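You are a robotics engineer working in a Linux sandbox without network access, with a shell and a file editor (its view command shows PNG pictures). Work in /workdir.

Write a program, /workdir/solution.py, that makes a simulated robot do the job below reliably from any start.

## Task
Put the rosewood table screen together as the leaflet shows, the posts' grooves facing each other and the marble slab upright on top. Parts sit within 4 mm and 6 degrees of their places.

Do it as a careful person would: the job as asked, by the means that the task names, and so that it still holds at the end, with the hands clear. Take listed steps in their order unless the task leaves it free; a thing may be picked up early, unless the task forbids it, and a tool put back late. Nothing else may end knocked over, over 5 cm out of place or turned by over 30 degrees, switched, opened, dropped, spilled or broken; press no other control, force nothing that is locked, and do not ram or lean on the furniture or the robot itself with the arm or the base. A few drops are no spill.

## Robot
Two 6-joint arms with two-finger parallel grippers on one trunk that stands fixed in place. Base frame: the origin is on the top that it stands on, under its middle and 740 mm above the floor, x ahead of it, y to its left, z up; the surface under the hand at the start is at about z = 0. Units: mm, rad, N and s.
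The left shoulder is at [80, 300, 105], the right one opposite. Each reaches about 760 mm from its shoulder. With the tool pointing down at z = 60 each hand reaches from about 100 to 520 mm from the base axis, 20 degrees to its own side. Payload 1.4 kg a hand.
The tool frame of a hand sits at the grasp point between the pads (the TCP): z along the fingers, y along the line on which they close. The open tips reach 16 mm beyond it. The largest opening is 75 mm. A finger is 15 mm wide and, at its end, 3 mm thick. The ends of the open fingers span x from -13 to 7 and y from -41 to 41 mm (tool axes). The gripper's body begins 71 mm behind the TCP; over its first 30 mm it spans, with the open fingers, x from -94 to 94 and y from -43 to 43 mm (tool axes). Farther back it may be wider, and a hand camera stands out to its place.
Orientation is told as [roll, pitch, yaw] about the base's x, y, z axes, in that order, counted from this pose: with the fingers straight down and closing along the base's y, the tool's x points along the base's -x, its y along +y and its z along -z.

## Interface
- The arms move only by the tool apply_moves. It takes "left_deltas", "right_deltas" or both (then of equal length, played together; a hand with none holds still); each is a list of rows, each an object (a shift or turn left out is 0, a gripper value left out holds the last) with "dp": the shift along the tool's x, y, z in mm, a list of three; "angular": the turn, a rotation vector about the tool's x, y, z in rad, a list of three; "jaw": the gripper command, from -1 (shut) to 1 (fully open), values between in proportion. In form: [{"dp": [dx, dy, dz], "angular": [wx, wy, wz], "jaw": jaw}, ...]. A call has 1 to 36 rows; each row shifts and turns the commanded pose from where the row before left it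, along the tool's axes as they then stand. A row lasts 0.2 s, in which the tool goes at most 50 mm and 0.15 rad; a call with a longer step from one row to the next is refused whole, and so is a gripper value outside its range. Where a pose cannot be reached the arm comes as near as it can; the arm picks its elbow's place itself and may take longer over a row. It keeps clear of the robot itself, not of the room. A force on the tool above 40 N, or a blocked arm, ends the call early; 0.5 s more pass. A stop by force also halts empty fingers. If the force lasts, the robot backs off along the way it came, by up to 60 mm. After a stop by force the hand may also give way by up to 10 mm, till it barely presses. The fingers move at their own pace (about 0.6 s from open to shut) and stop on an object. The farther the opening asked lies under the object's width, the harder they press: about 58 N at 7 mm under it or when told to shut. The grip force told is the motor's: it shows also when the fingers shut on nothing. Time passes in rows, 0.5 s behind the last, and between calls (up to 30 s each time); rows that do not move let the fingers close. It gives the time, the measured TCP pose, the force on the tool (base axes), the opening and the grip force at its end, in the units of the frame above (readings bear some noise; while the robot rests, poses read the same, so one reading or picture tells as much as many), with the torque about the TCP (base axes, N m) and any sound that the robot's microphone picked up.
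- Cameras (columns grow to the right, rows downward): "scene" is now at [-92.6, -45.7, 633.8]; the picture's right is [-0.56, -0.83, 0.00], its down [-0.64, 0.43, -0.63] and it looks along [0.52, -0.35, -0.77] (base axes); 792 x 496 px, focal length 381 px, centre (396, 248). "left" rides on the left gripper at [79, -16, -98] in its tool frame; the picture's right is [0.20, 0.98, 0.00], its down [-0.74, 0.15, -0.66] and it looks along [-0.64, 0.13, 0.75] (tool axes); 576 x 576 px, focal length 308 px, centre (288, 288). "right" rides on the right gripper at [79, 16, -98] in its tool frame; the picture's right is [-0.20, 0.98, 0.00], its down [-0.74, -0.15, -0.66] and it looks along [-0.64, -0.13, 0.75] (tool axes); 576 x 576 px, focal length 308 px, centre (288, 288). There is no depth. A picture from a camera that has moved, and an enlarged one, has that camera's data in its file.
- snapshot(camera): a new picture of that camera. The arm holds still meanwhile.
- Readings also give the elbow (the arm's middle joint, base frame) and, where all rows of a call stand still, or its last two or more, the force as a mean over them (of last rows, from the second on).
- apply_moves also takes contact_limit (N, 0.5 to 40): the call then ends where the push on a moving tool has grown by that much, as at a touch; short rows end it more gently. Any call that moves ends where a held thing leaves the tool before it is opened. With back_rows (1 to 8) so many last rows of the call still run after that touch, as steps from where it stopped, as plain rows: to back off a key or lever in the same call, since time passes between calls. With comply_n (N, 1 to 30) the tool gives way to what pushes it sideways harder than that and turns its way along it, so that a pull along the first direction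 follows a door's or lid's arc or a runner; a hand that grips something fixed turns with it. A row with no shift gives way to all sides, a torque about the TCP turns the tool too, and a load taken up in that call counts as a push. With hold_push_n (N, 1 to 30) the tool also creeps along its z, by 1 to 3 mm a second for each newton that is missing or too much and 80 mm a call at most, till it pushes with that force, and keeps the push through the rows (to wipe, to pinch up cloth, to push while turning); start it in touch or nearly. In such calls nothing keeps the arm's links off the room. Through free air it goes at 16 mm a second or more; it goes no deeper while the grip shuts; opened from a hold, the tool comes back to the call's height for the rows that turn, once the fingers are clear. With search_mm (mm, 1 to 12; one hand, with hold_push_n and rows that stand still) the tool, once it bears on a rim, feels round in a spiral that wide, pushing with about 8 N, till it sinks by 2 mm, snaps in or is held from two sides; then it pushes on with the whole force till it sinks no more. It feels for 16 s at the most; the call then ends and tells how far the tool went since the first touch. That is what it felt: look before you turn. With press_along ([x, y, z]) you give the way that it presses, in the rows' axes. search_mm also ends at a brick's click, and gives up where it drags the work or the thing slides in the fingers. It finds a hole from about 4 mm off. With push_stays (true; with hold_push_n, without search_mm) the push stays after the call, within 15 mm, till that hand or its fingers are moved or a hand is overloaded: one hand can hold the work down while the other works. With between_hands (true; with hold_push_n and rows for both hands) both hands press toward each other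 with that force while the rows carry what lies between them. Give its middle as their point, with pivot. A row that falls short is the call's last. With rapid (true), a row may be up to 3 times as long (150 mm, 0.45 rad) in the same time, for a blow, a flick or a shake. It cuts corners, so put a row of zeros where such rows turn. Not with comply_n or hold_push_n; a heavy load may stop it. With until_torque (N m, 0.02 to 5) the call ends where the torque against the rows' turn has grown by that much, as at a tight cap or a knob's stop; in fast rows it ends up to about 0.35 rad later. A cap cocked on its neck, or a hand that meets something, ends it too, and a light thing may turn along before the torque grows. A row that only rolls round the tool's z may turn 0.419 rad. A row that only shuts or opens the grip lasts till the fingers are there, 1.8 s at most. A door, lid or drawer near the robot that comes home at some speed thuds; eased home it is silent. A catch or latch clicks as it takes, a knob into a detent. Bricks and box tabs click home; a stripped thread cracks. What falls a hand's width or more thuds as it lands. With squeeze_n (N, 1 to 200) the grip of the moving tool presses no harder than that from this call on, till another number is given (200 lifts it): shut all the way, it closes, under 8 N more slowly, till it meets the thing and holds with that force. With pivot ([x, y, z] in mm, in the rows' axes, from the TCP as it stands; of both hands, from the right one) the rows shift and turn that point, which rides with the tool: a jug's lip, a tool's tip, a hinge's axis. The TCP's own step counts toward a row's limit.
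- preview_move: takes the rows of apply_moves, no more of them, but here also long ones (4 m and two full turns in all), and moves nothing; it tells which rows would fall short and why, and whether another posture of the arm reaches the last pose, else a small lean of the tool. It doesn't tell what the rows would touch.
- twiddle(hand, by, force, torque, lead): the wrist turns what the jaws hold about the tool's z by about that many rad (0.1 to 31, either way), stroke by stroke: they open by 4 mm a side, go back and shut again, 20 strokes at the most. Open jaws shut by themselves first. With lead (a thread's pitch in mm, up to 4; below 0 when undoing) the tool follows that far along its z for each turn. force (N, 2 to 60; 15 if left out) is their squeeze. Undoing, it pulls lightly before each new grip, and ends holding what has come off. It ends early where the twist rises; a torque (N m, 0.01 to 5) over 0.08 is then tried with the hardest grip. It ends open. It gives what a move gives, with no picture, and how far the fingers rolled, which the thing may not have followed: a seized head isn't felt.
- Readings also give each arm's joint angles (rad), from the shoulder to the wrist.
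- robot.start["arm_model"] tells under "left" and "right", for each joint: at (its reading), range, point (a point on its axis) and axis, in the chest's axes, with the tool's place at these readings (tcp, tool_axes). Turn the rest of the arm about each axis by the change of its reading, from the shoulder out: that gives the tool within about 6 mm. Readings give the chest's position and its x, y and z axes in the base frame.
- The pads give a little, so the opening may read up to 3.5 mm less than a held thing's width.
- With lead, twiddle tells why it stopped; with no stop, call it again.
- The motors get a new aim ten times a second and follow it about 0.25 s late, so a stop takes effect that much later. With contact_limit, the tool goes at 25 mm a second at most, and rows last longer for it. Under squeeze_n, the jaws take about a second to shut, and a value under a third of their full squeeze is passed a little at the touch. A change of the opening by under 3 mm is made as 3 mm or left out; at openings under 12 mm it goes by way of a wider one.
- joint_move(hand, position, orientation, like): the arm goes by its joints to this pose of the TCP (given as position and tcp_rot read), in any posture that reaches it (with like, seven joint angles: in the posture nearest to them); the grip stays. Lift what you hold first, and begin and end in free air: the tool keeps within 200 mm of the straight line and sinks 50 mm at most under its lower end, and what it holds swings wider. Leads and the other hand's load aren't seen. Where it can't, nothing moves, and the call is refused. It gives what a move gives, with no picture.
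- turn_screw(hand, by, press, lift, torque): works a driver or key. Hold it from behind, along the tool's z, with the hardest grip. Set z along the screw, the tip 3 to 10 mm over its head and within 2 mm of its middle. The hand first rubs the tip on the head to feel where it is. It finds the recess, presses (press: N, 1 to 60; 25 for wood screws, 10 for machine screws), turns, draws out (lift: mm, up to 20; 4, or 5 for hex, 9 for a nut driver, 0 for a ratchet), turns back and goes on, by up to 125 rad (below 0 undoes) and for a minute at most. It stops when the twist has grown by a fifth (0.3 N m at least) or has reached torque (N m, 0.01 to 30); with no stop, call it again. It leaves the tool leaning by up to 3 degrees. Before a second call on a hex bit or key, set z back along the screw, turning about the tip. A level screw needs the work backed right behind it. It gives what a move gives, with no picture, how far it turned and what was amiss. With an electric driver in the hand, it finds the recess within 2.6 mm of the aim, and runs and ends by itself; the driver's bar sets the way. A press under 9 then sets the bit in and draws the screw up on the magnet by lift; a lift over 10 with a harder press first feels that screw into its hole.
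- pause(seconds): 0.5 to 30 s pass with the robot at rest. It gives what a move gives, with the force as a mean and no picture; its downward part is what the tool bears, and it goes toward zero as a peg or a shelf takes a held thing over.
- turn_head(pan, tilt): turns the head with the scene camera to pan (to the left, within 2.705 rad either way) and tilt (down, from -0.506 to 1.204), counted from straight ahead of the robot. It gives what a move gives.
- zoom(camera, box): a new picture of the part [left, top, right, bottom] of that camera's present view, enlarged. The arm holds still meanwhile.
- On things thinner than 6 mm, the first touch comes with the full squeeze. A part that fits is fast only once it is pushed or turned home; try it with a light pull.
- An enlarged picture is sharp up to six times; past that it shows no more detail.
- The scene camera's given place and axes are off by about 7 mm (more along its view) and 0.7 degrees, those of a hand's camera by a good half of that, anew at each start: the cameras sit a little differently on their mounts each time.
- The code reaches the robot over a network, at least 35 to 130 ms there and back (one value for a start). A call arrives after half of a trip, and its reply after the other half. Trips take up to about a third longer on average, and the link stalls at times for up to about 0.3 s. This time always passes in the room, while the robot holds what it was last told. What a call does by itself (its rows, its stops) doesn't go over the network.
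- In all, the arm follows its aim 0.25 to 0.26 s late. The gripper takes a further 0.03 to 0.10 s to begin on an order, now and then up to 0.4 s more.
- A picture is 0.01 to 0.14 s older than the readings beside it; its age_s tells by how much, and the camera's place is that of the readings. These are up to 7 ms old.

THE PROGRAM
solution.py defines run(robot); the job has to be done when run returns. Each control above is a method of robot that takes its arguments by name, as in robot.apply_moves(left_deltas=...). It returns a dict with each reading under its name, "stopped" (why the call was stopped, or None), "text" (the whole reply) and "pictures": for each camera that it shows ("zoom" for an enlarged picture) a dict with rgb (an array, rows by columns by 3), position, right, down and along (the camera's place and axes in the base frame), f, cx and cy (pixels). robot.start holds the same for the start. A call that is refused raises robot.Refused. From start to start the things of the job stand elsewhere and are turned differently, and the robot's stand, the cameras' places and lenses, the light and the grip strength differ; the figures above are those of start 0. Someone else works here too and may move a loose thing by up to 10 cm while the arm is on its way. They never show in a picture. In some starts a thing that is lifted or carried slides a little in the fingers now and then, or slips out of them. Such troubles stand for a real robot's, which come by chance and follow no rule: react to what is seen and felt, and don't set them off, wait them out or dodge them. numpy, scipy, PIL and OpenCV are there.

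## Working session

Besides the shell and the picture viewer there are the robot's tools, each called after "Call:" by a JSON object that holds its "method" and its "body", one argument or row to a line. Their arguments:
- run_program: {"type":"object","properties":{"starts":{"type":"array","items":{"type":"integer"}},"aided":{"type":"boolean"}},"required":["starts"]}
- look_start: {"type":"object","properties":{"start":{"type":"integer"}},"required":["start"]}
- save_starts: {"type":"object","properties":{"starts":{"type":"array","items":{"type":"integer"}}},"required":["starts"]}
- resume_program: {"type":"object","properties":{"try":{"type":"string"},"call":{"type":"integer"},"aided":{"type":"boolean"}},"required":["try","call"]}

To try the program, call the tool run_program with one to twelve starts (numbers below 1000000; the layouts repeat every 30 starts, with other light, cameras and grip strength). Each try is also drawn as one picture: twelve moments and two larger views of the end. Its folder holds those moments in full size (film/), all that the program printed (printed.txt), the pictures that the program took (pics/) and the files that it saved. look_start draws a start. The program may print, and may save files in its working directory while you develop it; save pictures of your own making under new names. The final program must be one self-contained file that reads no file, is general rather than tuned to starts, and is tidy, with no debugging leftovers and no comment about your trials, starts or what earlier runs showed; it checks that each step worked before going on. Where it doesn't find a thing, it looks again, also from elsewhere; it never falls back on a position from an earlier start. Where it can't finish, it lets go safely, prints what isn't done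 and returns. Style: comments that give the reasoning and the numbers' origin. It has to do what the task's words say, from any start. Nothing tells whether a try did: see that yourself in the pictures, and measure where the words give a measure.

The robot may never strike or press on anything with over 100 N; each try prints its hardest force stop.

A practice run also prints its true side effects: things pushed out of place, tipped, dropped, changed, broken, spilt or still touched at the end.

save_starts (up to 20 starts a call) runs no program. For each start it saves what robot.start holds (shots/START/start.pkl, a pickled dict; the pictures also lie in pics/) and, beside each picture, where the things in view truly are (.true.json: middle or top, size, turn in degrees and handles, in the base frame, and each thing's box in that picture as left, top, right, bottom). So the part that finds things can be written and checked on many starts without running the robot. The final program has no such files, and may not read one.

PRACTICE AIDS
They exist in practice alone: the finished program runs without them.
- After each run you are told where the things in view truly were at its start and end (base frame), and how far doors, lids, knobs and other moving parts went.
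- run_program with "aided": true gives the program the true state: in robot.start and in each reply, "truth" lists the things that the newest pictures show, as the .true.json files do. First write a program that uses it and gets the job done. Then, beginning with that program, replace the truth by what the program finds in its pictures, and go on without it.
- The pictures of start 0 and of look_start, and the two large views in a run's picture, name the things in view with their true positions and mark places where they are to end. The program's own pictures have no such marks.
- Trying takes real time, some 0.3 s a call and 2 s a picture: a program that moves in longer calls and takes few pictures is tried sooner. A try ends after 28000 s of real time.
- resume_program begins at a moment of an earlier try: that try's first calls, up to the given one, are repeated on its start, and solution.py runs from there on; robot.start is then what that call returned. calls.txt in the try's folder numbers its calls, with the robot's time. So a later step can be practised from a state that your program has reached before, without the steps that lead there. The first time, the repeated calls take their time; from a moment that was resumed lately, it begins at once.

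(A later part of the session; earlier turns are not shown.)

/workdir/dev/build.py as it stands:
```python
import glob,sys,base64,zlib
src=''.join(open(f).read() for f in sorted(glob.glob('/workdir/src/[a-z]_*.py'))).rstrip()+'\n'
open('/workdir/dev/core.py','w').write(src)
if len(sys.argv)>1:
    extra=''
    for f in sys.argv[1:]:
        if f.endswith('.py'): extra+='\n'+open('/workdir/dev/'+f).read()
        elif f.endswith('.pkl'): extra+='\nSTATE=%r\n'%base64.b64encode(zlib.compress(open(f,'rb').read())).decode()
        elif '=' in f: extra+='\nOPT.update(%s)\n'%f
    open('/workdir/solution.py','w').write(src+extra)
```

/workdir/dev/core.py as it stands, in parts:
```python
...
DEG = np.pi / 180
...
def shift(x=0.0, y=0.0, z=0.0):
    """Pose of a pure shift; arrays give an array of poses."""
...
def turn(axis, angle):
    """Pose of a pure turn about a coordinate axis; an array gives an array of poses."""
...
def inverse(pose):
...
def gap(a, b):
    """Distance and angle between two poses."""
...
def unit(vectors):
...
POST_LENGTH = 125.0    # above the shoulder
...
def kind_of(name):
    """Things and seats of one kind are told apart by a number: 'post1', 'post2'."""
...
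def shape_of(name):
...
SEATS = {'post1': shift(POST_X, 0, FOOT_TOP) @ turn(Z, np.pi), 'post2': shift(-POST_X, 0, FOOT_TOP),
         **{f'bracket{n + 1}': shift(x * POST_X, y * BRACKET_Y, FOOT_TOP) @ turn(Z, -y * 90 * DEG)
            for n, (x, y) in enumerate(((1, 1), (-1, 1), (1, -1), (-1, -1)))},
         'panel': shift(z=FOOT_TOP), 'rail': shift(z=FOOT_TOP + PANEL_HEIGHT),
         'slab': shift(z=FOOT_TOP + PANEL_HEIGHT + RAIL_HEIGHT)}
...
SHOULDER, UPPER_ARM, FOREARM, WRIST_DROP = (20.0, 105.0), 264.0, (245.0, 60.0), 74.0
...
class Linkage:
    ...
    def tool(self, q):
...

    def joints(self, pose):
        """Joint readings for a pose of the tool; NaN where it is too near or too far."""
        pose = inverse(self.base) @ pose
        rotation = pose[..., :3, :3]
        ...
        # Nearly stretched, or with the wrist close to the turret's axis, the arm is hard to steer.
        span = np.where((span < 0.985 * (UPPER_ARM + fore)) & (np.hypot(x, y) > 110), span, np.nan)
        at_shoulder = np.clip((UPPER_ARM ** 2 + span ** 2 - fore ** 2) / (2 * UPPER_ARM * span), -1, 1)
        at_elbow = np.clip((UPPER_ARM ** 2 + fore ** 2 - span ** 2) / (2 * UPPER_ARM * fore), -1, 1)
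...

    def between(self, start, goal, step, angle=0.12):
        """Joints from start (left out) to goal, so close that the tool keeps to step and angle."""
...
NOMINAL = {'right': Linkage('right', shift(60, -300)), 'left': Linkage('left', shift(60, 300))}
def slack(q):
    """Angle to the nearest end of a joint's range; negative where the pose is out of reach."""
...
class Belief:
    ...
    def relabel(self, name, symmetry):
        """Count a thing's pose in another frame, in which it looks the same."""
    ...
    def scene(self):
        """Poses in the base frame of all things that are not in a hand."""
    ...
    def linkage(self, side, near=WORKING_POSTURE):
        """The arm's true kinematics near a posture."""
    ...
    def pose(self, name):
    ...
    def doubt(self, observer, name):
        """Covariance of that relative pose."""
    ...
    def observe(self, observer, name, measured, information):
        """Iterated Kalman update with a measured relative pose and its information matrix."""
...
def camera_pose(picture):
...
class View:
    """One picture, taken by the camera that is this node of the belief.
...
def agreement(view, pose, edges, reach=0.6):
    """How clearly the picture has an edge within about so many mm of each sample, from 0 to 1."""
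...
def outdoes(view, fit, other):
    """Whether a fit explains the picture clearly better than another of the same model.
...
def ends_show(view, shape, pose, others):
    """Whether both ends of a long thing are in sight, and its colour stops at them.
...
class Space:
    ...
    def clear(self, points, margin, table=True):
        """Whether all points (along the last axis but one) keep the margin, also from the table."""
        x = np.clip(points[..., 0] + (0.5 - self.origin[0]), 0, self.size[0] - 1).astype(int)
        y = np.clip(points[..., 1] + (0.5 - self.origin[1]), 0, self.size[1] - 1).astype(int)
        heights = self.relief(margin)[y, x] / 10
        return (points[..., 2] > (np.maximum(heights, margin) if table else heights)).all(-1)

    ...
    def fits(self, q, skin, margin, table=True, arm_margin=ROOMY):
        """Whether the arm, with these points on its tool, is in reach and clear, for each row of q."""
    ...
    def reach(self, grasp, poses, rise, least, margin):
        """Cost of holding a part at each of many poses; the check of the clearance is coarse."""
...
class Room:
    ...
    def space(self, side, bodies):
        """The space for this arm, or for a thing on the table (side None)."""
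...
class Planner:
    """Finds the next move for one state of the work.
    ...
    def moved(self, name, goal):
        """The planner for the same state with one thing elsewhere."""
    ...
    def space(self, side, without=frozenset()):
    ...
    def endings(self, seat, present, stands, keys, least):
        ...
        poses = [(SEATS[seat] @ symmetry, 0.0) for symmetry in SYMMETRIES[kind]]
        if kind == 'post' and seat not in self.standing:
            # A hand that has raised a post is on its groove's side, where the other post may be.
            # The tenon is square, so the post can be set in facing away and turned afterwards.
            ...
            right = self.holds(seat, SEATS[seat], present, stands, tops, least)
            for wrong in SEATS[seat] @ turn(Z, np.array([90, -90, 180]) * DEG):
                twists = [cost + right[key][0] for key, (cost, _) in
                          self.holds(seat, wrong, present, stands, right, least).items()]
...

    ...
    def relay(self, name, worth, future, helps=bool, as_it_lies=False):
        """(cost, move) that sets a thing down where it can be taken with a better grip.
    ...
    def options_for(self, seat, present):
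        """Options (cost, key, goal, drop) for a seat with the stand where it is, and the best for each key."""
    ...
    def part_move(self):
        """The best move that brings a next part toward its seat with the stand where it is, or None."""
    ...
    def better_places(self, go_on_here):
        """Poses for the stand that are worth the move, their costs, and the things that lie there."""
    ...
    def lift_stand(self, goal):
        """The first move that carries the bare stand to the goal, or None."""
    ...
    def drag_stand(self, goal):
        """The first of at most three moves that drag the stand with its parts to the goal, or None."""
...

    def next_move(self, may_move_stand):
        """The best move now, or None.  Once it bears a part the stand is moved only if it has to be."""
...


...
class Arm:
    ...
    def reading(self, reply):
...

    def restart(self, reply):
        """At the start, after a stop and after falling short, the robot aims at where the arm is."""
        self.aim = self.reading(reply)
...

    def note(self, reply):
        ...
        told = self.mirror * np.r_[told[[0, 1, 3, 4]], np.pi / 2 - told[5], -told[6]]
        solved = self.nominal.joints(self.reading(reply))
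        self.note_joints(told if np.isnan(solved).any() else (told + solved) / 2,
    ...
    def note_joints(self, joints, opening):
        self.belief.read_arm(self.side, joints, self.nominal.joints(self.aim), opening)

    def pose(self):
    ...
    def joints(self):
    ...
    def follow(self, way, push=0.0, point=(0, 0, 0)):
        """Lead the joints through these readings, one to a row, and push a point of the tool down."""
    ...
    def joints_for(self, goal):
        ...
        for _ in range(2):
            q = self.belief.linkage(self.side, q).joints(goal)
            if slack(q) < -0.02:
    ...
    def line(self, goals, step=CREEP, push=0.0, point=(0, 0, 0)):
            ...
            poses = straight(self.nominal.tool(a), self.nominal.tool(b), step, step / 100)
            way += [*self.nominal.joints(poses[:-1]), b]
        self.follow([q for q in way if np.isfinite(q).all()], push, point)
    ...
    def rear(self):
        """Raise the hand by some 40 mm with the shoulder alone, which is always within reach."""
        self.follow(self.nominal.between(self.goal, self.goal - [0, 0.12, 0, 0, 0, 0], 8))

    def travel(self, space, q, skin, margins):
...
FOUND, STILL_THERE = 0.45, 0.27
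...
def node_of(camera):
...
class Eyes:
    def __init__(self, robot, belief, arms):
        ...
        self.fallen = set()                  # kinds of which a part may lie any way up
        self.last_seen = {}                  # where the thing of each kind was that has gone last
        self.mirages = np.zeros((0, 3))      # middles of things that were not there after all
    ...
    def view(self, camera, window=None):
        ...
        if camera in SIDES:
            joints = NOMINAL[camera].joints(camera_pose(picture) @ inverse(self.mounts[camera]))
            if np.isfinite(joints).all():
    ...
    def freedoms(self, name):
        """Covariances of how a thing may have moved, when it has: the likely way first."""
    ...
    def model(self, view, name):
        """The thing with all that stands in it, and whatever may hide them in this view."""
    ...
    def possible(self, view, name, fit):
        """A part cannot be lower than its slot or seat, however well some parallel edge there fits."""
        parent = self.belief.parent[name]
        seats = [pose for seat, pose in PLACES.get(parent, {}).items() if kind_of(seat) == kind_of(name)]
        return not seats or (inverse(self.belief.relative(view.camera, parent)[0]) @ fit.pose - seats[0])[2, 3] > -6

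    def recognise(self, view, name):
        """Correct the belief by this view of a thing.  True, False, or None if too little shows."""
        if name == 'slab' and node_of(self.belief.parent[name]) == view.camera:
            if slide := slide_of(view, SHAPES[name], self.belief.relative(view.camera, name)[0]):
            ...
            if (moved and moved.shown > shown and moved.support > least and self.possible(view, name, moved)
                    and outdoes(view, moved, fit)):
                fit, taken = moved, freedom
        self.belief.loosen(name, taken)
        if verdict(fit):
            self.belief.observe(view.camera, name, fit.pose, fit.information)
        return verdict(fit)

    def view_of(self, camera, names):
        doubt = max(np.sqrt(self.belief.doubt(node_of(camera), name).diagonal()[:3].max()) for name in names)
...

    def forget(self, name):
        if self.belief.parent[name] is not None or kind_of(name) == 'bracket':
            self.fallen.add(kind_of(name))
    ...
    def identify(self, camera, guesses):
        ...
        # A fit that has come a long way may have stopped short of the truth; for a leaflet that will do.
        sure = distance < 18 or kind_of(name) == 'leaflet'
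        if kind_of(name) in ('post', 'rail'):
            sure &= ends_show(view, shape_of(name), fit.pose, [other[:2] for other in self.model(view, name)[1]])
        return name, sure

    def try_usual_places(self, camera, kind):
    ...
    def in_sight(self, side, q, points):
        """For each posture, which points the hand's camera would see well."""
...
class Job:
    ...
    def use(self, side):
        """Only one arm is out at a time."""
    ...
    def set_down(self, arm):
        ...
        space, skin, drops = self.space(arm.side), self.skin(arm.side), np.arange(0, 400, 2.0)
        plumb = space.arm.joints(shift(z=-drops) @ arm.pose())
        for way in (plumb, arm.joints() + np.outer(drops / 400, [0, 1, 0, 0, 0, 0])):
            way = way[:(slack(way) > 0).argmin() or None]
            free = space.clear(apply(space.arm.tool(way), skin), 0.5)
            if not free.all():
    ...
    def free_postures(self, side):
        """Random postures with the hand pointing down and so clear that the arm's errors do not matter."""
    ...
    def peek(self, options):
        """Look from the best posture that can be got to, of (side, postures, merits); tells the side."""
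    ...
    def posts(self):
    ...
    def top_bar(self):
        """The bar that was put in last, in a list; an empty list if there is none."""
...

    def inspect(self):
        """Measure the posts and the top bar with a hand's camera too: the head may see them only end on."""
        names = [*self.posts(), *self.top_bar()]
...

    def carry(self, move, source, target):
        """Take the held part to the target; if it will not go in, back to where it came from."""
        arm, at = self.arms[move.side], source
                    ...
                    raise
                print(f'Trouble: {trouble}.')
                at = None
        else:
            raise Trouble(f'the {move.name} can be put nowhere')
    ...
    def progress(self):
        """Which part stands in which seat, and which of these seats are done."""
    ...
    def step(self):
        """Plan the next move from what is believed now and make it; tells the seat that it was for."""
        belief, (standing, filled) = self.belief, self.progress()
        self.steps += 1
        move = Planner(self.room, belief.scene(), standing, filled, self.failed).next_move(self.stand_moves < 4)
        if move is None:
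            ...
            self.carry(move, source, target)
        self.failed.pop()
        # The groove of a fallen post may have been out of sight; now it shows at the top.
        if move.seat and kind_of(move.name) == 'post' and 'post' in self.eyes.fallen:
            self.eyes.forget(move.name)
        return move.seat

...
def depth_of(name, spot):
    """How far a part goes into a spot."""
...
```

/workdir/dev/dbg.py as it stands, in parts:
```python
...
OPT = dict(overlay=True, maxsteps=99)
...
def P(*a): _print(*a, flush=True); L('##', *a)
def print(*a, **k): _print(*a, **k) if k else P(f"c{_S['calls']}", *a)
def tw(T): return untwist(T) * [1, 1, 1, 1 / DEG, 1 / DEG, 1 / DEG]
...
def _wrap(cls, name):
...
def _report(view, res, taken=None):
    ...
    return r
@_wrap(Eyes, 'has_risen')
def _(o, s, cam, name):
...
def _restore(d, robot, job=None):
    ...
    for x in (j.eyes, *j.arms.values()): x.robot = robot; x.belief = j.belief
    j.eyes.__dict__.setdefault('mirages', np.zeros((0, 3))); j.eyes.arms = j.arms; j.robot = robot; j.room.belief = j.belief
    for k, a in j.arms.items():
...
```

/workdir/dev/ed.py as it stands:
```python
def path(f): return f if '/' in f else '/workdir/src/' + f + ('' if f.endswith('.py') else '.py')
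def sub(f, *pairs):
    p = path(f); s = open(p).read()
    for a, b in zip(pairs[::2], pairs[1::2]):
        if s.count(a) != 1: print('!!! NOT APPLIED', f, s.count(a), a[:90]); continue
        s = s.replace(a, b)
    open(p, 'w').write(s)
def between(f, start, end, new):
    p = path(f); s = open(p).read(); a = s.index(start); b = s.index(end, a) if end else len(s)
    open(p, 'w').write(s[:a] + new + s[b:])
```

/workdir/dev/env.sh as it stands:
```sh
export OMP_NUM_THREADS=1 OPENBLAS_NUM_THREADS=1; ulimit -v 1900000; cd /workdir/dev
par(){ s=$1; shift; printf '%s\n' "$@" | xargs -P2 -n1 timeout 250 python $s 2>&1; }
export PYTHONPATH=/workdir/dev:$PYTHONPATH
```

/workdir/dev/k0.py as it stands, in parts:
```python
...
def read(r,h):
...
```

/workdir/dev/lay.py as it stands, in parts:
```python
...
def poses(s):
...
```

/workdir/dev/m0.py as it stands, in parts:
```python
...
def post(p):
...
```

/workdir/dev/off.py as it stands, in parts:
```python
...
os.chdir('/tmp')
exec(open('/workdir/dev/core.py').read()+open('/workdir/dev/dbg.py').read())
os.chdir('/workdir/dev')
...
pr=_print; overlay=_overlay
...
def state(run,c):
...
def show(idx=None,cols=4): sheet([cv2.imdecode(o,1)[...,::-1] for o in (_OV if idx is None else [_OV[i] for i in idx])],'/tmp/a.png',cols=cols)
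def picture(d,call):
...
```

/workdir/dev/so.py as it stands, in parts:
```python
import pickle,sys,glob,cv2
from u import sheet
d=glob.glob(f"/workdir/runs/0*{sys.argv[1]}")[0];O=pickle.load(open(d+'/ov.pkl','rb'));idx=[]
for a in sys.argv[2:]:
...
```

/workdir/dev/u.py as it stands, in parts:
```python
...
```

```bash
cd /workdir/dev; . ./env.sh; cat > e23.py <<'E'
from ed import *
sub('c_body', '''    def joints(self, pose):
        """Joint readings for a pose of the tool; NaN where it is too near or too far."""
''', '''    def joints(self, pose, planning=True):
        """Joint readings for a pose of the tool; NaN where it is too near or too far."""
''', '''        span = np.where((span < 0.985 * (UPPER_ARM + fore)) & (np.hypot(x, y) > 110), span, np.nan)
''', '''        # A plan keeps farther off than the arm has to, as a closer look will yet change its poses.
        longest, nearest = (0.985, 110) if planning else (0.997, 85)
        span = np.where((span < longest * (UPPER_ARM + fore)) & (np.hypot(x, y) > nearest), span, np.nan)
''')
sub('h_arm', '''    def restart(self, reply):
''', '''    def solve(self, poses):
        """The joint readings that go with readings of the tool's pose."""
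        return self.nominal.joints(poses, planning=False)

    def restart(self, reply):
''', 'solved = self.nominal.joints(self.reading(reply))', 'solved = self.solve(self.reading(reply))',
 'joints, self.nominal.joints(self.aim), opening', 'joints, self.solve(self.aim), opening',
 'self.belief.linkage(self.side, q).joints(goal)', 'self.belief.linkage(self.side, q).joints(goal, planning=False)',
 '[*self.nominal.joints(poses[:-1]), b]', '[*self.solve(poses[:-1]), b]',
 '''        """Raise the hand by some 40 mm with the shoulder alone, which is always within reach."""
        self.follow(self.nominal.between(self.goal, self.goal - [0, 0.12, 0, 0, 0, 0], 8))
''', '''        """Raise the hand by some 40 mm: straight up, or else by the shoulder, which can always do so."""
        way = self.nominal.joints(shift(z=np.arange(8.0, 41, 8)) @ self.nominal.tool(self.goal))
        if slack(way).min() < 0.05:
            way = self.nominal.between(self.goal, self.goal - [0, 0.12, 0, 0, 0, 0], 8)
        self.follow(way)
''')
sub('i_eyes', 'joints = NOMINAL[camera].joints(camera_pose(picture) @ inverse(self.mounts[camera]))',
 'joints = self.arms[camera].solve(camera_pose(picture) @ inverse(self.mounts[camera]))',
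 '''        self.last_seen = {}  ''', '''        self.unproven = set()                # fallen posts, whose grooves may have been out of sight
        self.last_seen = {}  ''',
 '''        """A part cannot be lower than its slot or seat, however well some parallel edge there fits."""
        parent = self.belief.parent[name]
''', '''        """A part cannot be lower than its slot or seat, however well some parallel edge there fits.

        A leaflet faces its reader; turned round, its model would fit the ruled lines of the print.
        """
        if kind_of(name) == 'leaflet':
            return inverse(fit.pose)[Y, 3] < 0
        parent = self.belief.parent[name]
''', '''    def recognise(self, view, name):
''', '''    def is_pinned(self, view, name, fit):
        """The edges of a post or rail that lies would fit anywhere along it, so its ends have to show."""
        return (kind_of(name) not in ('post', 'rail') or self.belief.parent[name] is not None
                or ends_show(view, shape_of(name), fit.pose, [other[:2] for other in self.model(view, name)[1]]))

    def recognise(self, view, name):
''', '''                    and outdoes(view, moved, fit)):
''', '''                    and outdoes(view, moved, fit)
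                    and (gap(fit.pose, moved.pose)[0] < 10 or self.is_pinned(view, name, moved))):
''', '''        sure = distance < 18 or kind_of(name) == 'leaflet'
        if kind_of(name) in ('post', 'rail'):
            sure &= ends_show(view, shape_of(name), fit.pose, [other[:2] for other in self.model(view, name)[1]])
        return name, sure
''', '''        return name, (distance < 18 or kind_of(name) == 'leaflet') and self.is_pinned(view, name, fit)
''', '''        belief.observe(view.camera, name, fit.pose, fit.information)
        # A fit that has come''', '''        belief.observe(view.camera, name, fit.pose, fit.information)
        if kind_of(name) == 'post' and 'post' in self.fallen:
            self.unproven.add(name)
        # A fit that has come''', '''    def forget(self, name):
''', '''    def quarter_turns(self, camera, name):
        """How strongly a view speaks for each quarter turn of a standing post."""
        view, scores = self.view_of(camera, [name]), []
        for _ in range(4):
            fit = self.fit(view, name, self.freedoms(name)[0])
            scores.append((fit.support - FOUND) * fit.edges.weights.sum() if fit else 0.0)
            self.belief.relabel(name, turn(Z, 90 * DEG))
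        return np.array(scores)

    def forget(self, name):
''')
sub('g_plan', '''        x = np.clip(points[..., 0] + (0.5 - self.origin[0]), 0, self.size[0] - 1).astype(int)
        y = np.clip(points[..., 1] + (0.5 - self.origin[1]), 0, self.size[1] - 1).astype(int)
''', '''        x, y = (np.fmin(np.fmax(points[..., k] + (0.5 - self.origin[k]), 0), self.size[k] - 1).astype(int)
                for k in (X, Y))
''')
between('g_plan', '    def next_move(self, may_move_stand):', None, '''    def toward(self, goal, in_the_way):
        """The first move that clears the goal or takes the stand there, and whether the work can then go on."""
        future = self.moved('stand', goal)
        if not in_the_way:
            first = self.drag_stand(goal) if self.standing else self.lift_stand(goal)
            return first, bool(first and future.part_move())
        name = in_the_way[0]
        seat = next(seat for seat in self.to_fill if kind_of(seat) == kind_of(name))
        first = self.relay(name, future.options_for(seat, list(self.filled))[1], future)[1]
        return first, bool(first) and self.moved(name, first.goal).toward(goal, in_the_way[1:])[1]

    def next_move(self, may_move_stand):
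        """The best move now, or None.  Once it bears a part the stand is moved only if it has to be."""
        move = self.part_move()
        if move and (self.standing or not may_move_stand):
            return move
        tried = []
        for goal, _, in_the_way in zip(*self.better_places(bool(move))):
            if len(tried) > 25:
                break
            if any(far < 25 and angle < 0.2 for far, angle in (gap(goal, other) for other in tried)):
                continue
            tried.append(goal)
            first, leads_on = self.toward(goal, in_the_way)
            if leads_on:
                return first
            if in_the_way:    # for want of a better move, it at least makes room
                move = move or first
        return move


''')
sub('j_job', '''        plumb = space.arm.joints(shift(z=-drops) @ arm.pose())
''', '''        plumb = space.arm.joints(shift(z=-drops) @ arm.pose(), planning=False)
''', '''            way = way[:(slack(way) > 0).argmin() or None]
''', '''            way = way[np.logical_and.accumulate(slack(way) > 0)]
''', '''                print(f'Trouble: {trouble}.')
                at = None
''', '''                print(f'Trouble: {trouble}.')
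                at = at if at and self.is_in(move.name, at) else None
''', '''    def carry(self, move, source, target):
''', '''    def is_in(self, name, spot):
        """Whether a held part is so far down in a spot that it can only be drawn straight out."""
        if spot.parent not in self.belief.parent:
            return False
        *aside, height = (self.belief.pose(name) - self.belief.pose(spot.parent) @ spot.pose)[:3, 3]
        return np.hypot(*aside) < 12 and height < depth_of(name, spot)

    def carry(self, move, source, target):
''', '''        self.failed.pop()
        # The groove of a fallen post may have been out of sight; now it shows at the top.
        if move.seat and kind_of(move.name) == 'post' and 'post' in self.eyes.fallen:
            self.eyes.forget(move.name)
''', '''        self.failed.pop()
''', '''    def inspect(self):
''', '''    def in_front(self, side, name):
        """Free postures from which a hand's camera sees a standing post's top, best from its groove's side."""
        top, q = self.belief.pose(name) @ shift(z=POST_LENGTH - 30), self.free_postures(side)
        q = q[self.eyes.in_sight(side, q, top[None, :3, 3])[:, 0]]
        eyes = (inverse(top) @ self.belief.linkage(side).tool(q) @ self.eyes.mounts[side])[:, :3, 3]
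        return side, q, unit(eyes)[:, X] - np.linalg.norm(eyes, axis=1) / 1000

    def prove_groove(self, name):
        """Look for a standing post's groove where it is believed to be, until it is found there."""
        scores = np.zeros(4)
        for _ in range(3):
            side = self.peek([self.in_front(side, name) for side in sorted(self.practised)])
            scores += self.eyes.quarter_turns(side or 'scene', name)
            best = scores.argmax()
            if best == 0:
                break
            self.belief.relabel(name, turn(Z, best * 90 * DEG))
            scores = np.roll(scores, -best)
        self.eyes.unproven.remove(name)

    def inspect(self):
''', '''        belief, (standing, filled) = self.belief, self.progress()
        self.steps += 1
''', '''        for name in sorted(self.eyes.unproven.intersection(self.posts())):
            self.prove_groove(name)
        belief, (standing, filled) = self.belief, self.progress()
        self.steps += 1
''')
sub('/workdir/dev/dbg.py', "j.eyes.__dict__.setdefault('mirages', np.zeros((0, 3)));", "j.eyes.__dict__.setdefault('mirages', np.zeros((0, 3))); j.eyes.__dict__.setdefault('unproven', set(OPT.get('unproven', ())));",
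"@_wrap(Eyes, 'has_risen')", """@_wrap(Eyes, 'quarter_turns')
def _(o, s, cam, name):
    _S.pop('fits', None); r = o(s, cam, name); _report(_S['view'], 'id'); P('quarter turns', cam, name, r); return r
@_wrap(Eyes, 'has_risen')""")
E
python e23.py; sed -n '/^def slack/,/^def /p' ../src/c_body.py; python build.py dbg.py; awk 'length>120' core.py; timeout 550 python t5.py 0 7 14 15 2>&1 | tail -8; ls ../runs/057_start167/*.pkl ../runs/057_start168/*.pkl | xargs -n1 basename | tr '\n' ' '
```

```text
def slack(q):
    """Angle to the nearest end of a joint's range; negative where the pose is out of reach."""
    return np.nan_to_num(np.minimum(q - JOINT_LOW, JOINT_HIGH - q).min(-1), nan=-1.0)


def leaning(azimuth, tilt, roll=0):
0 43s 499MB 14 S:r>(320,-300,-30)t0 p1:rt63 p2:r>(348,-512,45)t0 p2:rt55 p2:rt48 b1:rt55 b2:rt55 b3:r>(130,-100,150)t24 b3:rt0 b4:r>(130,-100,150)t24 b4:rt0 panel:rt30d24 rail:rt30 slab:rt58
7 58s 511MB 14 S:r>(280,-180,0)t0 p2:rt55 p1:r>(152,-408,-135)t18 p1:rt55 p1:rt48 b1:rt55 b3:rt10 b2:r>(250,-310,-90)t24 b2:rt0 b4:l>(100,-40,-150)t10 b4:rt0 panel:rt30d24 rail:rt30 slab:rt58
14 77s 552MB 15 rail:r>(310,-70,0)t0 S:r>(340,-180,0)t0 p2:rt55 p1:r>(206,-422,-105)t18 p1:rt55 p1:rt48 b1:rt55 b2:lt48 b3:r>(130,-100,105)t24 b3:rt55 b4:r>(130,-100,150)t24 b4:rt0 panel:rt30d24 rail:rt22 slab:rt58
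15 66s 552MB 17 rail:r>(310,-190,0)t0 S:r>(240,-100,15)t0 p1:rt63 p1:rt48 p2:rt70 p2:rt48 b1:l>(340,20,45)t24 b1:rt55 b2:r>(310,-340,60)t0 b2:rt55 b3:l>(310,110,-105)t0 b3:lt48 b4:r>(310,-280,-75)t15 b4:rt0 panel:rt22d24 rail:rt22 slab:rt58
obs.pkl ov.pkl state_1025.pkl state_112.pkl state_148.pkl state_172.pkl state_188.pkl state_239.pkl state_282.pkl state_326.pkl state_369.pkl state_413.pkl state_458.pkl state_502.pkl state_550.pkl state_595.pkl state_654.pkl state_69.pkl state_698.pkl state_728.pkl state_765.pkl state_797.pkl state_830.pkl state_854.pkl state_88.pkl state_888.pkl state_922.pkl state_975.pkl obs.pkl ov.pkl state_118.pkl state_144.pkl state_169.pkl state_204.pkl state_233.pkl state_266.pkl state_78.pkl state_98.pkl 
```

```bash
cd /workdir/dev; . ./env.sh; python build.py dbg.py maxsteps=2 "unproven=['post1','post2']" ../runs/057_start167/state_282.pkl
```

```text
(no output)
```

Call:
{"method": "resume_program", "body": {
  "try": "057_start167",
  "call": 282
}}

```text
start 167: the program ran to its end; ended at 458 s after 29 calls; force stops 0; side effects: none; picture: runs/058_start167/film.png
truly, at the start (base frame, mm): screen stand middle [252.0, -267.0, 14.0], turned -5.0 degrees; grooved post middle [209.0, -461.0, 9.0], turned 70.0 degrees; grooved post middle [288.0, -456.0, 9.0], turned 91.0 degrees; carved bracket middle [101.0, -17.0, 46.0], turned -156.0 degrees; carved bracket middle [117.0, -54.0, 46.0], turned -156.0 degrees; carved bracket middle [133.0, -90.0, 46.0], turned -156.0 degrees; carved bracket middle [149.0, -127.0, 46.0], turned -156.0 degrees; carved panel middle [169.0, -53.0, 25.0], turned -66.0 degrees; cross rail middle [444.0, -474.0, 8.0], turned -22.0 degrees; marble slab middle [211.0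, -34.0, 89.0], turned -66.0 degrees; small block middle [378.0, 275.0, 11.0], turned 10.0 degrees; large cap block middle [413.0, 360.0, 18.0], turned -82.0 degrees; small block middle [388.0, 210.0, 11.0], turned -76.0 degrees; small block middle [306.0, 307.0, 11.0], turned -87.0 degrees; leaflet middle [504.0, -139.0, 133.0], turned -95.0 degrees; small block middle [306.0, 239.0, 11.0], turned -99.0 degrees
truly, at the end (base frame, mm): screen stand middle [308.0, -380.0, 14.0], turned 16.0 degrees; grooved post middle [233.0, -402.0, 82.0], turned 106.0 degrees; grooved post middle [383.0, -359.0, 82.0], turned -164.0 degrees; carved bracket middle [101.0, -17.0, 46.0], turned -156.0 degrees; carved bracket middle [117.0, -54.0, 46.0], turned -156.0 degrees; carved bracket middle [133.0, -90.0, 46.0], turned -156.0 degrees; carved bracket middle [149.0, -127.0, 46.0], turned -156.0 degrees; carved panel middle [169.0, -53.0, 25.0], turned -66.0 degrees; cross rail middle [444.0, -474.0, 8.0], turned -22.0 degrees; marble slab middle [211.0, -34.0, 89.0], turned -66.0 degrees; small block middle [306.0, 375.0, 11.0], turned -6.0 degrees; small block middle [306.0, 307.0, 11.0], turned -87.0 degrees; small block middle [238.0, 307.0, 11.0], turned 5.0 degrees; column plinth middle [328.0, 500.0, 69.0], turned -90.0 degrees; large cap block middle [413.0, 360.0, 18.0], turned -82.0 degrees; small block middle [306.0, 239.0, 11.0], turned -99.0 degrees
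quarter turns right post1 [48.1 31.5 53.  32.8]
quarter turns right post1 [4.7 4.6 9.  5.9]
quarter turns right post2 [25.7 -0.2 14.  -4.2]
c295 Trouble: no way is found to go on.
c304 Trouble: no way is found to go on.
EXC SystemError('max steps')
None None
end calls 311 pics 16 real 290s sim 458s
```

```bash
cd /workdir/dev; . ./env.sh; python build.py dbg.py maxsteps=2 ../runs/057_start168/state_266.pkl
```

```text
(no output)
```

Call:
{"method": "resume_program", "body": {
  "try": "057_start168",
  "call": 266
}}

```text
start 168: the program ran to its end; ended at 465 s after 64 calls; force stops 0; side effects: none; picture: runs/059_start168/film.png
truly, at the start (base frame, mm): screen stand middle [264.0, -325.0, 14.0], turned -8.0 degrees; grooved post middle [335.0, -556.0, 9.0], turned 95.0 degrees; grooved post middle [263.0, -510.0, 9.0], turned 85.0 degrees; carved bracket middle [151.0, 0.0, 46.0], turned 169.0 degrees; carved bracket middle [143.0, -39.0, 46.0], turned 169.0 degrees; carved bracket middle [135.0, -78.0, 46.0], turned 169.0 degrees; carved bracket middle [127.0, -117.0, 46.0], turned 169.0 degrees; carved panel middle [186.0, -68.0, 25.0], turned -101.0 degrees; cross rail middle [210.0, -508.0, 8.0], turned 96.0 degrees; marble slab middle [231.0, -77.0, 89.0], turned -101.0 degrees; large cap block middle [413.0, 260.0, 18.0], turned -82.0 degrees; small block middle [306.0, 275.0, 11.0], turned -6.0 degrees; column plinth middle [328.0, 400.0, 69.0], turned -90.0 degrees; leaflet middle [542.0, -345.0, 133.0], turned -73.0 degrees; small block middle [378.0, 175.0, 11.0], turned 10.0 degrees; small block middle [306.0, 207.0, 11.0], turned -87.0 degrees
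truly, at the end (base frame, mm): screen stand middle [292.0, -366.0, 14.0], turned -43.0 degrees; grooved post middle [235.0, -312.0, 82.0], turned -43.0 degrees; grooved post middle [349.0, -419.0, 82.0], turned 135.0 degrees; carved bracket middle [151.0, 0.0, 46.0], turned 169.0 degrees; carved bracket middle [143.0, -39.0, 46.0], turned 169.0 degrees; carved bracket middle [135.0, -78.0, 46.0], turned 169.0 degrees; carved bracket middle [350.0, -163.0, 39.0], turned -90.0 degrees; carved panel middle [186.0, -68.0, 25.0], turned -101.0 degrees; cross rail middle [210.0, -508.0, 8.0], turned 96.0 degrees; marble slab middle [231.0, -77.0, 89.0], turned -101.0 degrees; slotted holder middle [182.0, -67.0, 11.0], turned -101.0 degrees; leaflet middle [542.0, -345.0, 133.0], turned -73.0 degrees; column plinth middle [328.0, 400.0, 69.0], turned -90.0 degrees; small block middle [388.0, 110.0, 11.0], turned -76.0 degrees; small block middle [306.0, 139.0, 11.0], turned -99.0 degrees; small block middle [306.0, 275.0, 11.0], turned -6.0 degrees
EXC SystemError('max steps')
p2r b1r>
end calls 330 pics 18 real 307s sim 465s
```

```bash
cd /workdir/dev; . ./env.sh; grep -E " id " ../runs/058_start167/log.txt | head -3 | cut -c1-130;  python so.py 58_start167 $(grep -E " id " ../runs/058_start167/log.txt | head -3 | awk '{print $3}'); sed -n '/^def visible_edges/,/^def slide_of/p' ../src/e_vision.py
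```

```text
[286]   fit 2 c286 r post1 id 0.64/0.65/0.78/0.65 sh0.82 f 826 [ 0.1 -0.2  0.2 -0.1 -0.  -0.2]
[291]   fit 5 c291 r post1 id 0.60/0.60/0.74/0.65 sh0.78 f 1531 [ 0.1 -0.  -1.1  0.1 -0.1 -0.5]
[295]   fit 8 c295 r post2 id 0.72/0.45/0.66/0.37 sh0.87 f 1242 [ 0.   0.4 -1.5  0.2 -0.5 -0.1]
def visible_edges(view, members, pose, others):
    """The edge samples that should show, and the share of the model's own that this is.

    `members` are shapes with their poses in one rigid frame, whose pose before the camera is
    `pose`; `others` are bodies with their poses before the camera, and a margin for each.
    """
    parts, total = [], 0
    for shape, place in members:
        shown, air = shape.seen_from(inverse(pose @ place)[:3, 3])
        total += shown.sum()
        seen = apply(pose @ place, shape.points)
        shown &= view.covers(seen)
        seen -= 0.5 * unit(seen)
        mates = [(body, pose @ at, 0.0) for body, at in members if at is not place]
        for body, at, margin in mates + others:
            back = inverse(at)
            shown[shown] = ~body.hides(back[:3, 3], apply(back, seen[shown]), margin)
        parts.append((apply(place, shape.points[shown]), shape.ways[shown] @ place[:3, :3].T,
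                      np.where(air[shown], 1.0, 0.5), shape.siblings[shown], air[shown], shape.carved[shown]))
    edges = Edges(*map(np.concatenate, zip(*parts)))
    return edges, len(edges.points) / max(total, 1)


def likely_poses(view, edges, pose, cov, count=3):
    """Poses, among those that the covariance allows, whose edges lie on edges of the picture.

    Mostly the model is just shifted in the picture, so every shift is tried; the changes of its
    look are covered by random draws.
    """
    edges = Edges(*(field[::len(edges.points) // 130 + 1] for field in edges))
    motion = view.motion(pose, edges.points)
    common = motion.mean(0)
    scale = np.median(view.normals(pose, edges)[2])
    shifts = common @ cov @ common.T + 0.5 * np.eye(2)
    warp = np.sqrt(np.einsum('nik,kl,nil->', motion - common, cov, motion - common) / len(motion))
    factor = min(1.0, 1.6 / scale, 22 / (scale * np.sqrt(np.trace(shifts))))
    reach = int(2.8 * np.sqrt(shifts.diagonal().max()) * scale * factor) + 1
    maps = edge_maps(view.channels, factor, reach)
    steps = np.arange(-reach, reach + 1) / (scale * factor)
    steps = np.dstack(np.meshgrid(steps, steps))
    unlikely = 0.006 * np.einsum('yxi,ij,yxj->yx', steps, np.linalg.inv(shifts), steps)
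    follow = cov @ common.T @ np.linalg.inv(shifts)    # the likeliest twist for a shift
    random = np.random.default_rng(0)
    draws = random.multivariate_normal(np.zeros(6), 1.5 * cov, int(np.clip(10 * warp ** 2, 1, 90)))
    draws[0] = 0
    found = []
    for draw in draws - draws @ (follow @ common).T:
        pixels, normals, _ = view.normals(pose @ twist(draw), edges)
        score = np.zeros(unlikely.shape, np.float32)
        for (x, y), k, weight in zip(((pixels + 0.5) * factor).astype(int), map_of(normals), edges.weights):
            patch = maps[k][y:y + 2 * reach + 1, x:x + 2 * reach + 1]
            if x >= 0 and y >= 0 and patch.shape == score.shape:
                score += patch if weight == 1 else weight * patch
        score = score / edges.weights.sum() - unlikely
        for _ in range(2):
            y, x = np.unravel_index(score.argmax(), score.shape)
            found.append((score[y, x], motion @ draw + steps[y, x]))
            score[max(y - 2, 0):y + 3, max(x - 2, 0):x + 3] = -1
    chosen = []
    for _, moved in sorted(found, key=lambda item: -item[0]):
        if len(chosen) < count and all(np.linalg.norm(moved - other, axis=1).mean() > 1.5 for other in chosen):
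            chosen.append(moved)
    rates = motion.reshape(-1, 6)
    solve = np.linalg.solve(np.eye(6) + cov @ rates.T @ rates / 10, cov @ rates.T / 10)
    return [pose @ twist(solve @ moved.ravel()) for moved in chosen]


def refine(view, edges, pose, expected, cov, reaches):
    """Pull the model onto the nearest edges, which are sought within ever fewer mm.

    The halo is fitted as a seventh unknown, or a thin part's width would pass for its distance.
    """
    prior, halo = np.linalg.inv(np.pad(cov, (0, 1)) + np.diag([0] * 6 + [HALO ** 2])), 0.0
    for reach in reaches:
        pixels, normals, scale = view.normals(pose, edges)
        reach = max(reach * np.median(scale), 0.9)
        targets, clarity = view.nearest_edges(pixels, normals, reach)
        # The samples of one edge share its model error, so together they count as two.
        variance = (PIXEL_ERROR / scale) ** 2 + MODEL_ERROR ** 2 * np.maximum(edges.siblings / 2, 1)
        for _ in range(3):
            miss = ((targets - view.project(apply(pose, edges.points))) * normals).sum(1) - halo * edges.air * scale
            agree = edges.weights * clarity / (1 + (miss / reach) ** 2) ** 2
            rates = np.c_[np.einsum('ni,nik->nk', normals, view.motion(pose, edges.points)), edges.air]
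            weighted = rates.T * (agree / variance)
            information = weighted @ rates
            pull = weighted @ (miss / scale) + prior @ np.r_[untwist(inverse(pose) @ expected), -halo]
            step = np.linalg.solve(information + prior, pull)
            pose, halo = pose @ twist(step[:6]), halo + step[6]
    information -= np.outer(information[6], information[6]) / (information + prior)[6, 6]
    return pose, information[:6, :6], agree.sum() / edges.weights.sum()


def fit_model(view, members, expected, cov, others):
    """Fit the members, as one rigid body, near their expected pose; None if too little shows."""
    cov = cov + spread(0.05, 0.02)
    edges, _ = visible_edges(view, members, expected, others)
    if len(edges.points) < 20:
        return None
    motion = view.motion(expected, edges.points)
    doubt = np.sqrt(np.einsum('nik,kl,nil->', motion, cov, motion) / len(motion))
    starts = [expected] + (likely_poses(view, edges, expected, cov) if doubt > 0.8 else [])

    def merit(result):
        off = untwist(inverse(expected) @ result[0])
        return result[2] - 0.003 * off @ np.linalg.solve(cov, off)

    pose = max((refine(view, edges, start, expected, cov, (min(doubt, 1.6), 1.0, 0.6))
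                for start in starts), key=merit)[0]
    edges, shown = visible_edges(view, members, pose, others)
    if len(edges.points) < 20:
        return None
    return Fit(*refine(view, edges, pose, expected, cov, (0.6, 0.45, 0.4)), shown, edges)


def agreement(view, pose, edges, reach=0.6):
    """How clearly the picture has an edge within about so many mm of each sample, from 0 to 1."""
    pixels, normals, scale = view.normals(pose, edges)
    reach = max(reach * np.median(scale), 0.9)
    targets, clarity = view.nearest_edges(pixels, normals, reach)
    return clarity / (1 + (((targets - pixels) * normals).sum(1) / reach) ** 2) ** 2


def slide_of(view, shape, pose):
```

View /tmp/a.png

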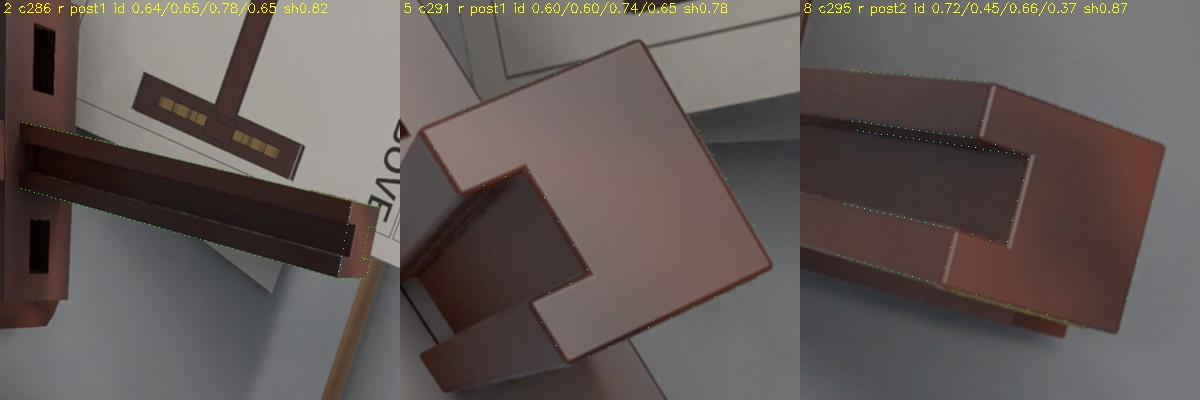

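```bash
cd /workdir/dev; . ./env.sh; cat > e24.py <<'E'
from ed import *
between('i_eyes', '    def quarter_turns(', '    def forget(self', '''    def notches(self, camera, name):
        """How clearly, from 0 to 1, the groove's notch shows in a standing post's top, for each quarter turn.

        The groove's long edges are dark on dark, and tell much less.
        """
        view, scores = self.view_of(camera, [name]), np.zeros(4)
        for quarter in range(4):
            if fit := self.fit(view, name, self.freedoms(name)[0]):
                x, y, z = fit.edges.points.T
                notch = agreement(view, fit.pose, fit.edges)[(x > 0) & (np.abs(y) < 5) & (z > POST_LENGTH - 0.1)]
                scores[quarter] = notch.sum() / max(len(notch), 8)
            self.belief.relabel(name, turn(Z, 90 * DEG))
        return scores

''')
between('j_job', '    def in_front(', '    def inspect(self', '''    def overhead(self, side, point):
        """Free postures from which a hand's camera sees a point; best steeply and from 200 mm."""
        q = self.free_postures(side)
        q = q[self.eyes.in_sight(side, q, point[None])[:, 0]]
        rays = (self.belief.linkage(side).tool(q) @ self.eyes.mounts[side])[:, :3, 3] - point
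        return side, q, unit(rays)[:, Z] - np.abs(np.linalg.norm(rays, axis=1) - 200) / 300

    def prove_groove(self, name):
        """Find which way a standing post faces; with a hand's camera too, if the head's leaves doubt."""
        self.use(None)
        scores = self.eyes.notches('scene', name)
        if np.diff(np.sort(scores))[-1] < 0.3:
            top = self.belief.pose(name)[:3, 3] + POST_LENGTH * UP
            if side := self.peek([self.overhead(side, top) for side in sorted(self.practised)]):
                scores += self.eyes.notches(side, name)
        self.belief.relabel(name, turn(Z, (scores + [0.1, 0, 0, 0]).argmax() * 90 * DEG))
        self.eyes.unproven.remove(name)

''')
sub('/workdir/dev/dbg.py', "'quarter_turns'", "'notches'", "P('quarter turns', cam, name, r)", "P('notches', cam, name, r.round(2).tolist())")
E
python e24.py; python build.py dbg.py; cat rp.py | head -20; cat > t23.py <<'E'
from off import *
import re
for run in sys.argv[1:]:
  d=glob.glob(f'/workdir/runs/0*{run}')[0]
  log=open(d+'/log.txt').read().split('\n')
  for f in sorted(glob.glob(d+'/state_*.pkl'),key=lambda f:int(re.findall(r'\d+',f)[-1])):
    c=int(re.findall(r'\d+',f)[-1]); _,job=state(run,c)
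    if job.top_bar() or not job.posts(): continue
    lines=[l for l in log if l.startswith(f'[{c}]   fit')]
    if not lines: continue
    cam={'s':'scene','r':'right','l':'left'}[lines[-1].split()[4]]
    if cam!='scene': continue
    p=picture(d,c); view=View(node_of(cam),p,job.eyes.lenses[cam].grey)
    job.eyes.view_of=lambda *a: view; _S['view']=view
    for name in job.posts(): pr(run,c,tw(job.belief.local[name])[5].round(),end=' '); job.eyes.notches(cam,name)
E
python t23.py 57_start167 57_start168 57_start161 57_start162 57_start163 57_start164 57_start165 57_start166 57_start169 2>&1 | grep -v "0.0, 0.0, 0.0, 0.0" | tail -50
```

```text
import json,cv2,glob,pickle,numpy as np
def pic(f):
    d=json.load(open(f[:-4]+'.json'));d['rgb']=cv2.imread(f)[...,::-1];return d
def rundir(n): return glob.glob(f'/workdir/runs/{int(n):03d}_*')[0]
Traceback (most recent call last):
  File "/workdir/dev/t23.py", line 14, in <module>
    job.eyes.view_of=lambda *a: view; _S['view']=view
                                      ^^
NameError: name '_S' is not defined. Did you mean: '_'?
```

```bash
cd /workdir/dev; . ./env.sh; sed -i 's/^from off import \*/exec(open("off.py").read())/' t23.py; python t23.py 57_start167 57_start168 57_start161 57_start162 57_start163 57_start164 57_start165 57_start166 57_start169 2>&1 | grep -v "0.0, 0.0, 0.0, 0.0" | sed 's/notches scene//' | tail -60
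```

```text
57_start167 282 180.0  post1 [0.8, 0.19, 0.04, 0.13]
57_start167 282 90.0  post2 [0.89, 0.06, 0.05, 0.17]
57_start167 326 180.0  post1 [0.8, 0.11, 0.04, 0.07]
57_start167 326 -90.0  post2 [0.03, 0.68, 0.07, 0.0]
57_start167 369 180.0  post1 [0.8, 0.12, 0.06, 0.12]
57_start167 369 90.0  post2 [0.86, 0.07, 0.02, 0.19]
57_start167 413 180.0  post1 [0.81, 0.19, 0.1, 0.11]
57_start167 413 -90.0  post2 [0.04, 0.69, 0.14, 0.02]
57_start167 458 180.0  post1 [0.81, 0.13, 0.12, 0.11]
57_start167 458 90.0  post2 [0.79, 0.0, 0.1, 0.21]
57_start167 502 180.0  post1 [0.8, 0.15, 0.03, 0.06]
57_start167 502 90.0  post2 [0.08, 0.0, 0.04, 0.7]
57_start167 550 180.0  post1 [0.79, 0.19, 0.09, 0.05]
57_start167 550 90.0  post2 [0.05, 0.0, 0.34, 0.24]
57_start167 595 180.0  post1 [0.81, 0.07, 0.04, 0.12]
57_start167 595 90.0  post2 [0.08, 0.0, 0.01, 0.08]
57_start167 654 180.0  post1 [0.79, 0.11, 0.07, 0.09]
57_start167 654 90.0  post2 [0.84, 0.17, 0.03, 0.2]
57_start167 698 180.0  post1 [0.8, 0.09, 0.06, 0.14]
57_start167 698 0.0  post2 [0.7, 0.09, 0.02, 0.03]
57_start161 267 180.0  post1 [0.58, 0.19, 0.1, 0.02]
57_start161 267 -0.0  post2 [0.75, 0.05, 0.03, 0.06]
57_start163 202 90.0  post1 [0.3, 0.1, 0.06, 0.1]
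57_start163 202 -180.0  post2 [0.77, 0.48, 0.1, 0.2]
57_start165 441 -180.0  post1 [0.88, 0.11, 0.09, 0.13]
57_start165 441 -0.0  post2 [0.84, 0.15, 0.12, 0.19]
```

```bash
cd /workdir/dev; . ./env.sh; python build.py dbg.py maxsteps=1 "unproven=['post1','post2']" ../runs/057_start167/state_595.pkl
```

```text
(no output)
```

Call:
{"method": "resume_program", "body": {
  "try": "057_start167",
  "call": 595
}}

```text
start 167: the program ran to its end; ended at 808 s after 15 calls; force stops 0; side effects: none; picture: runs/060_start167/film.png
truly, at the start (base frame, mm): screen stand middle [252.0, -267.0, 14.0], turned -5.0 degrees; grooved post middle [209.0, -461.0, 9.0], turned 70.0 degrees; grooved post middle [288.0, -456.0, 9.0], turned 91.0 degrees; carved bracket middle [101.0, -17.0, 46.0], turned -156.0 degrees; carved bracket middle [117.0, -54.0, 46.0], turned -156.0 degrees; carved bracket middle [133.0, -90.0, 46.0], turned -156.0 degrees; carved bracket middle [149.0, -127.0, 46.0], turned -156.0 degrees; carved panel middle [169.0, -53.0, 25.0], turned -66.0 degrees; cross rail middle [444.0, -474.0, 8.0], turned -22.0 degrees; marble slab middle [211.0, -34.0, 89.0], turned -66.0 degrees; small block middle [378.0, 275.0, 11.0], turned 10.0 degrees; large cap block middle [413.0, 360.0, 18.0], turned -82.0 degrees; small block middle [388.0, 210.0, 11.0], turned -76.0 degrees; small block middle [306.0, 307.0, 11.0], turned -87.0 degrees; leaflet middle [504.0, -139.0, 133.0], turned -95.0 degrees; small block middle [306.0, 239.0, 11.0], turned -99.0 degrees
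truly, at the end (base frame, mm): screen stand middle [305.0, -380.0, 14.0], turned 16.0 degrees; grooved post middle [230.0, -402.0, 82.0], turned -164.0 degrees; grooved post middle [380.0, -358.0, 82.0], turned -164.0 degrees; carved bracket middle [101.0, -17.0, 46.0], turned -156.0 degrees; carved bracket middle [117.0, -54.0, 46.0], turned -156.0 degrees; carved bracket middle [133.0, -90.0, 46.0], turned -156.0 degrees; carved bracket middle [149.0, -127.0, 46.0], turned -156.0 degrees; carved panel middle [169.0, -53.0, 25.0], turned -66.0 degrees; cross rail middle [444.0, -474.0, 8.0], turned -22.0 degrees; marble slab middle [211.0, -34.0, 89.0], turned -66.0 degrees; small block middle [306.0, 375.0, 11.0], turned -6.0 degrees; small block middle [306.0, 307.0, 11.0], turned -87.0 degrees; small block middle [238.0, 307.0, 11.0], turned 5.0 degrees; column plinth middle [328.0, 500.0, 69.0], turned -90.0 degrees; large cap block middle [413.0, 360.0, 18.0], turned -82.0 degrees; small block middle [306.0, 239.0, 11.0], turned -99.0 degrees
notches scene post1 [0.79, 0.16, 0.05, 0.08]
notches scene post2 [0.06, 0.0, 0.02, 0.1]
notches right post2 [0.04, 0.88, 0.14, 0.03]
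c601 Trouble: no way is found to go on.
EXC SystemError('max steps')
None
end calls 610 pics 9 real 285s sim 808s
```

```bash
cd /workdir/dev; . ./env.sh; cat > e25.py <<'E'
from ed import *
sub('g_plan', '''        if kind == 'post' and seat not in self.standing:
''', '''        if kind == 'post':
''', '''            for wrong in SEATS[seat] @ turn(Z, np.array([90, -90, 180]) * DEG):
''', '''            angles = np.array([90, -90, 180]) * DEG
            if seat in self.standing:    # it may be turned in two goes, but only ever nearer
                angles = angles[np.abs(angles) + 0.5 < gap(self.scene['stand'] @ SEATS[seat],
                                                           self.scene[self.standing[seat]])[1]]
            for wrong in SEATS[seat] @ turn(Z, angles):
''')
E
python e25.py; python build.py dbg.py; ls ../runs/060*/state*; cat > t24.py <<'E'
from t18 import *
job=load(sys.argv[1]); pl=planner(job)
for name,ang in (('post2',90),('post2',180),('post2',-90),('post1',90),('post1',180),('post1',-90)):
    st,fi=job.progress(); P=job.belief.scene(); seat={v:k for k,v in st.items()}
    for n in ('post1','post2'): P[n]=P['stand']@SEATS[seat[n]]@turn(Z,ang*DEG*(n==name))
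    fi={seat[n] for n in seat if n!=name}; out=[]; t=time.time()
    for _ in range(5):
        pl=Planner(job.room,P,st,fi,[]); m=pl.next_move(True); out.append(m and desc(m).split(' up')[0])
        if not m: break
        P=pl.moved(m.name,m.goal).scene
        if m.seat and gap(m.goal,P['stand']@SEATS[m.seat])[1]<.1: break
    print(name,ang,out,round(time.time()-t))
E
python t24.py ../runs/057_start167/state_698.pkl; python t24.py ../runs/057_start165/state_441.pkl; 
```

```text
../runs/060_start167/state_595.pklTraceback (most recent call last):
  File "/workdir/dev/t24.py", line 2, in <module>
    job=load(sys.argv[1]); pl=planner(job)
  File "/workdir/dev/t18.py", line 12, in load
    return C._restore(pickle.load(open(f,'rb')),None)
           ~~~~~~~~~~^^^^^^^^^^^^^^^^^^^^^^^^^^^^^^^^
  File "<string>", line 11, in _restore
NameError: name 'OPT' is not defined
Traceback (most recent call last):
  File "/workdir/dev/t24.py", line 2, in <module>
    job=load(sys.argv[1]); pl=planner(job)
  File "/workdir/dev/t18.py", line 12, in load
    return C._restore(pickle.load(open(f,'rb')),None)
           ~~~~~~~~~~^^^^^^^^^^^^^^^^^^^^^^^^^^^^^^^^
  File "<string>", line 11, in _restore
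NameError: name 'OPT' is not defined
```

```bash
cd /workdir/dev; . ./env.sh; sed -i 's/^C._S={}/C._S={};C.OPT={}/' t18.py; (timeout 550 python t24.py ../runs/057_start167/state_698.pkl > /tmp/o1 2>&1 &  timeout 550 python t24.py ../runs/057_start165/state_441.pkl > /tmp/o2 2>&1; wait); cat /tmp/o1 /tmp/o2
```

```text
post2 90 ['post2:r -> post2'] 0
post2 180 ['post2:r -> post2', 'post2:r -> post2'] 1
post2 -90 ['post2:r -> post2'] 0
post1 90 ['post1:r -> post1'] 0
post1 180 ['post1:r -> post1', 'post1:r -> post1'] 1
post1 -90 ['post1:r -> post1'] 0
post2 90 ['post2:r -> post2'] 0
post2 180 ['post2:r -> post2', 'post2:r -> post2'] 1
post2 -90 ['post2:r -> post2'] 0
post1 90 ['post1:r -> post1'] 0
post1 180 ['post1:r -> post1', 'post1:r -> post1'] 1
post1 -90 ['post1:r -> post1'] 0
```

```bash
cd /workdir/dev; . ./env.sh; cp -r ../src src_bak17; python build.py dbg.py maxtroubles=8
```

```text
(no output)
```

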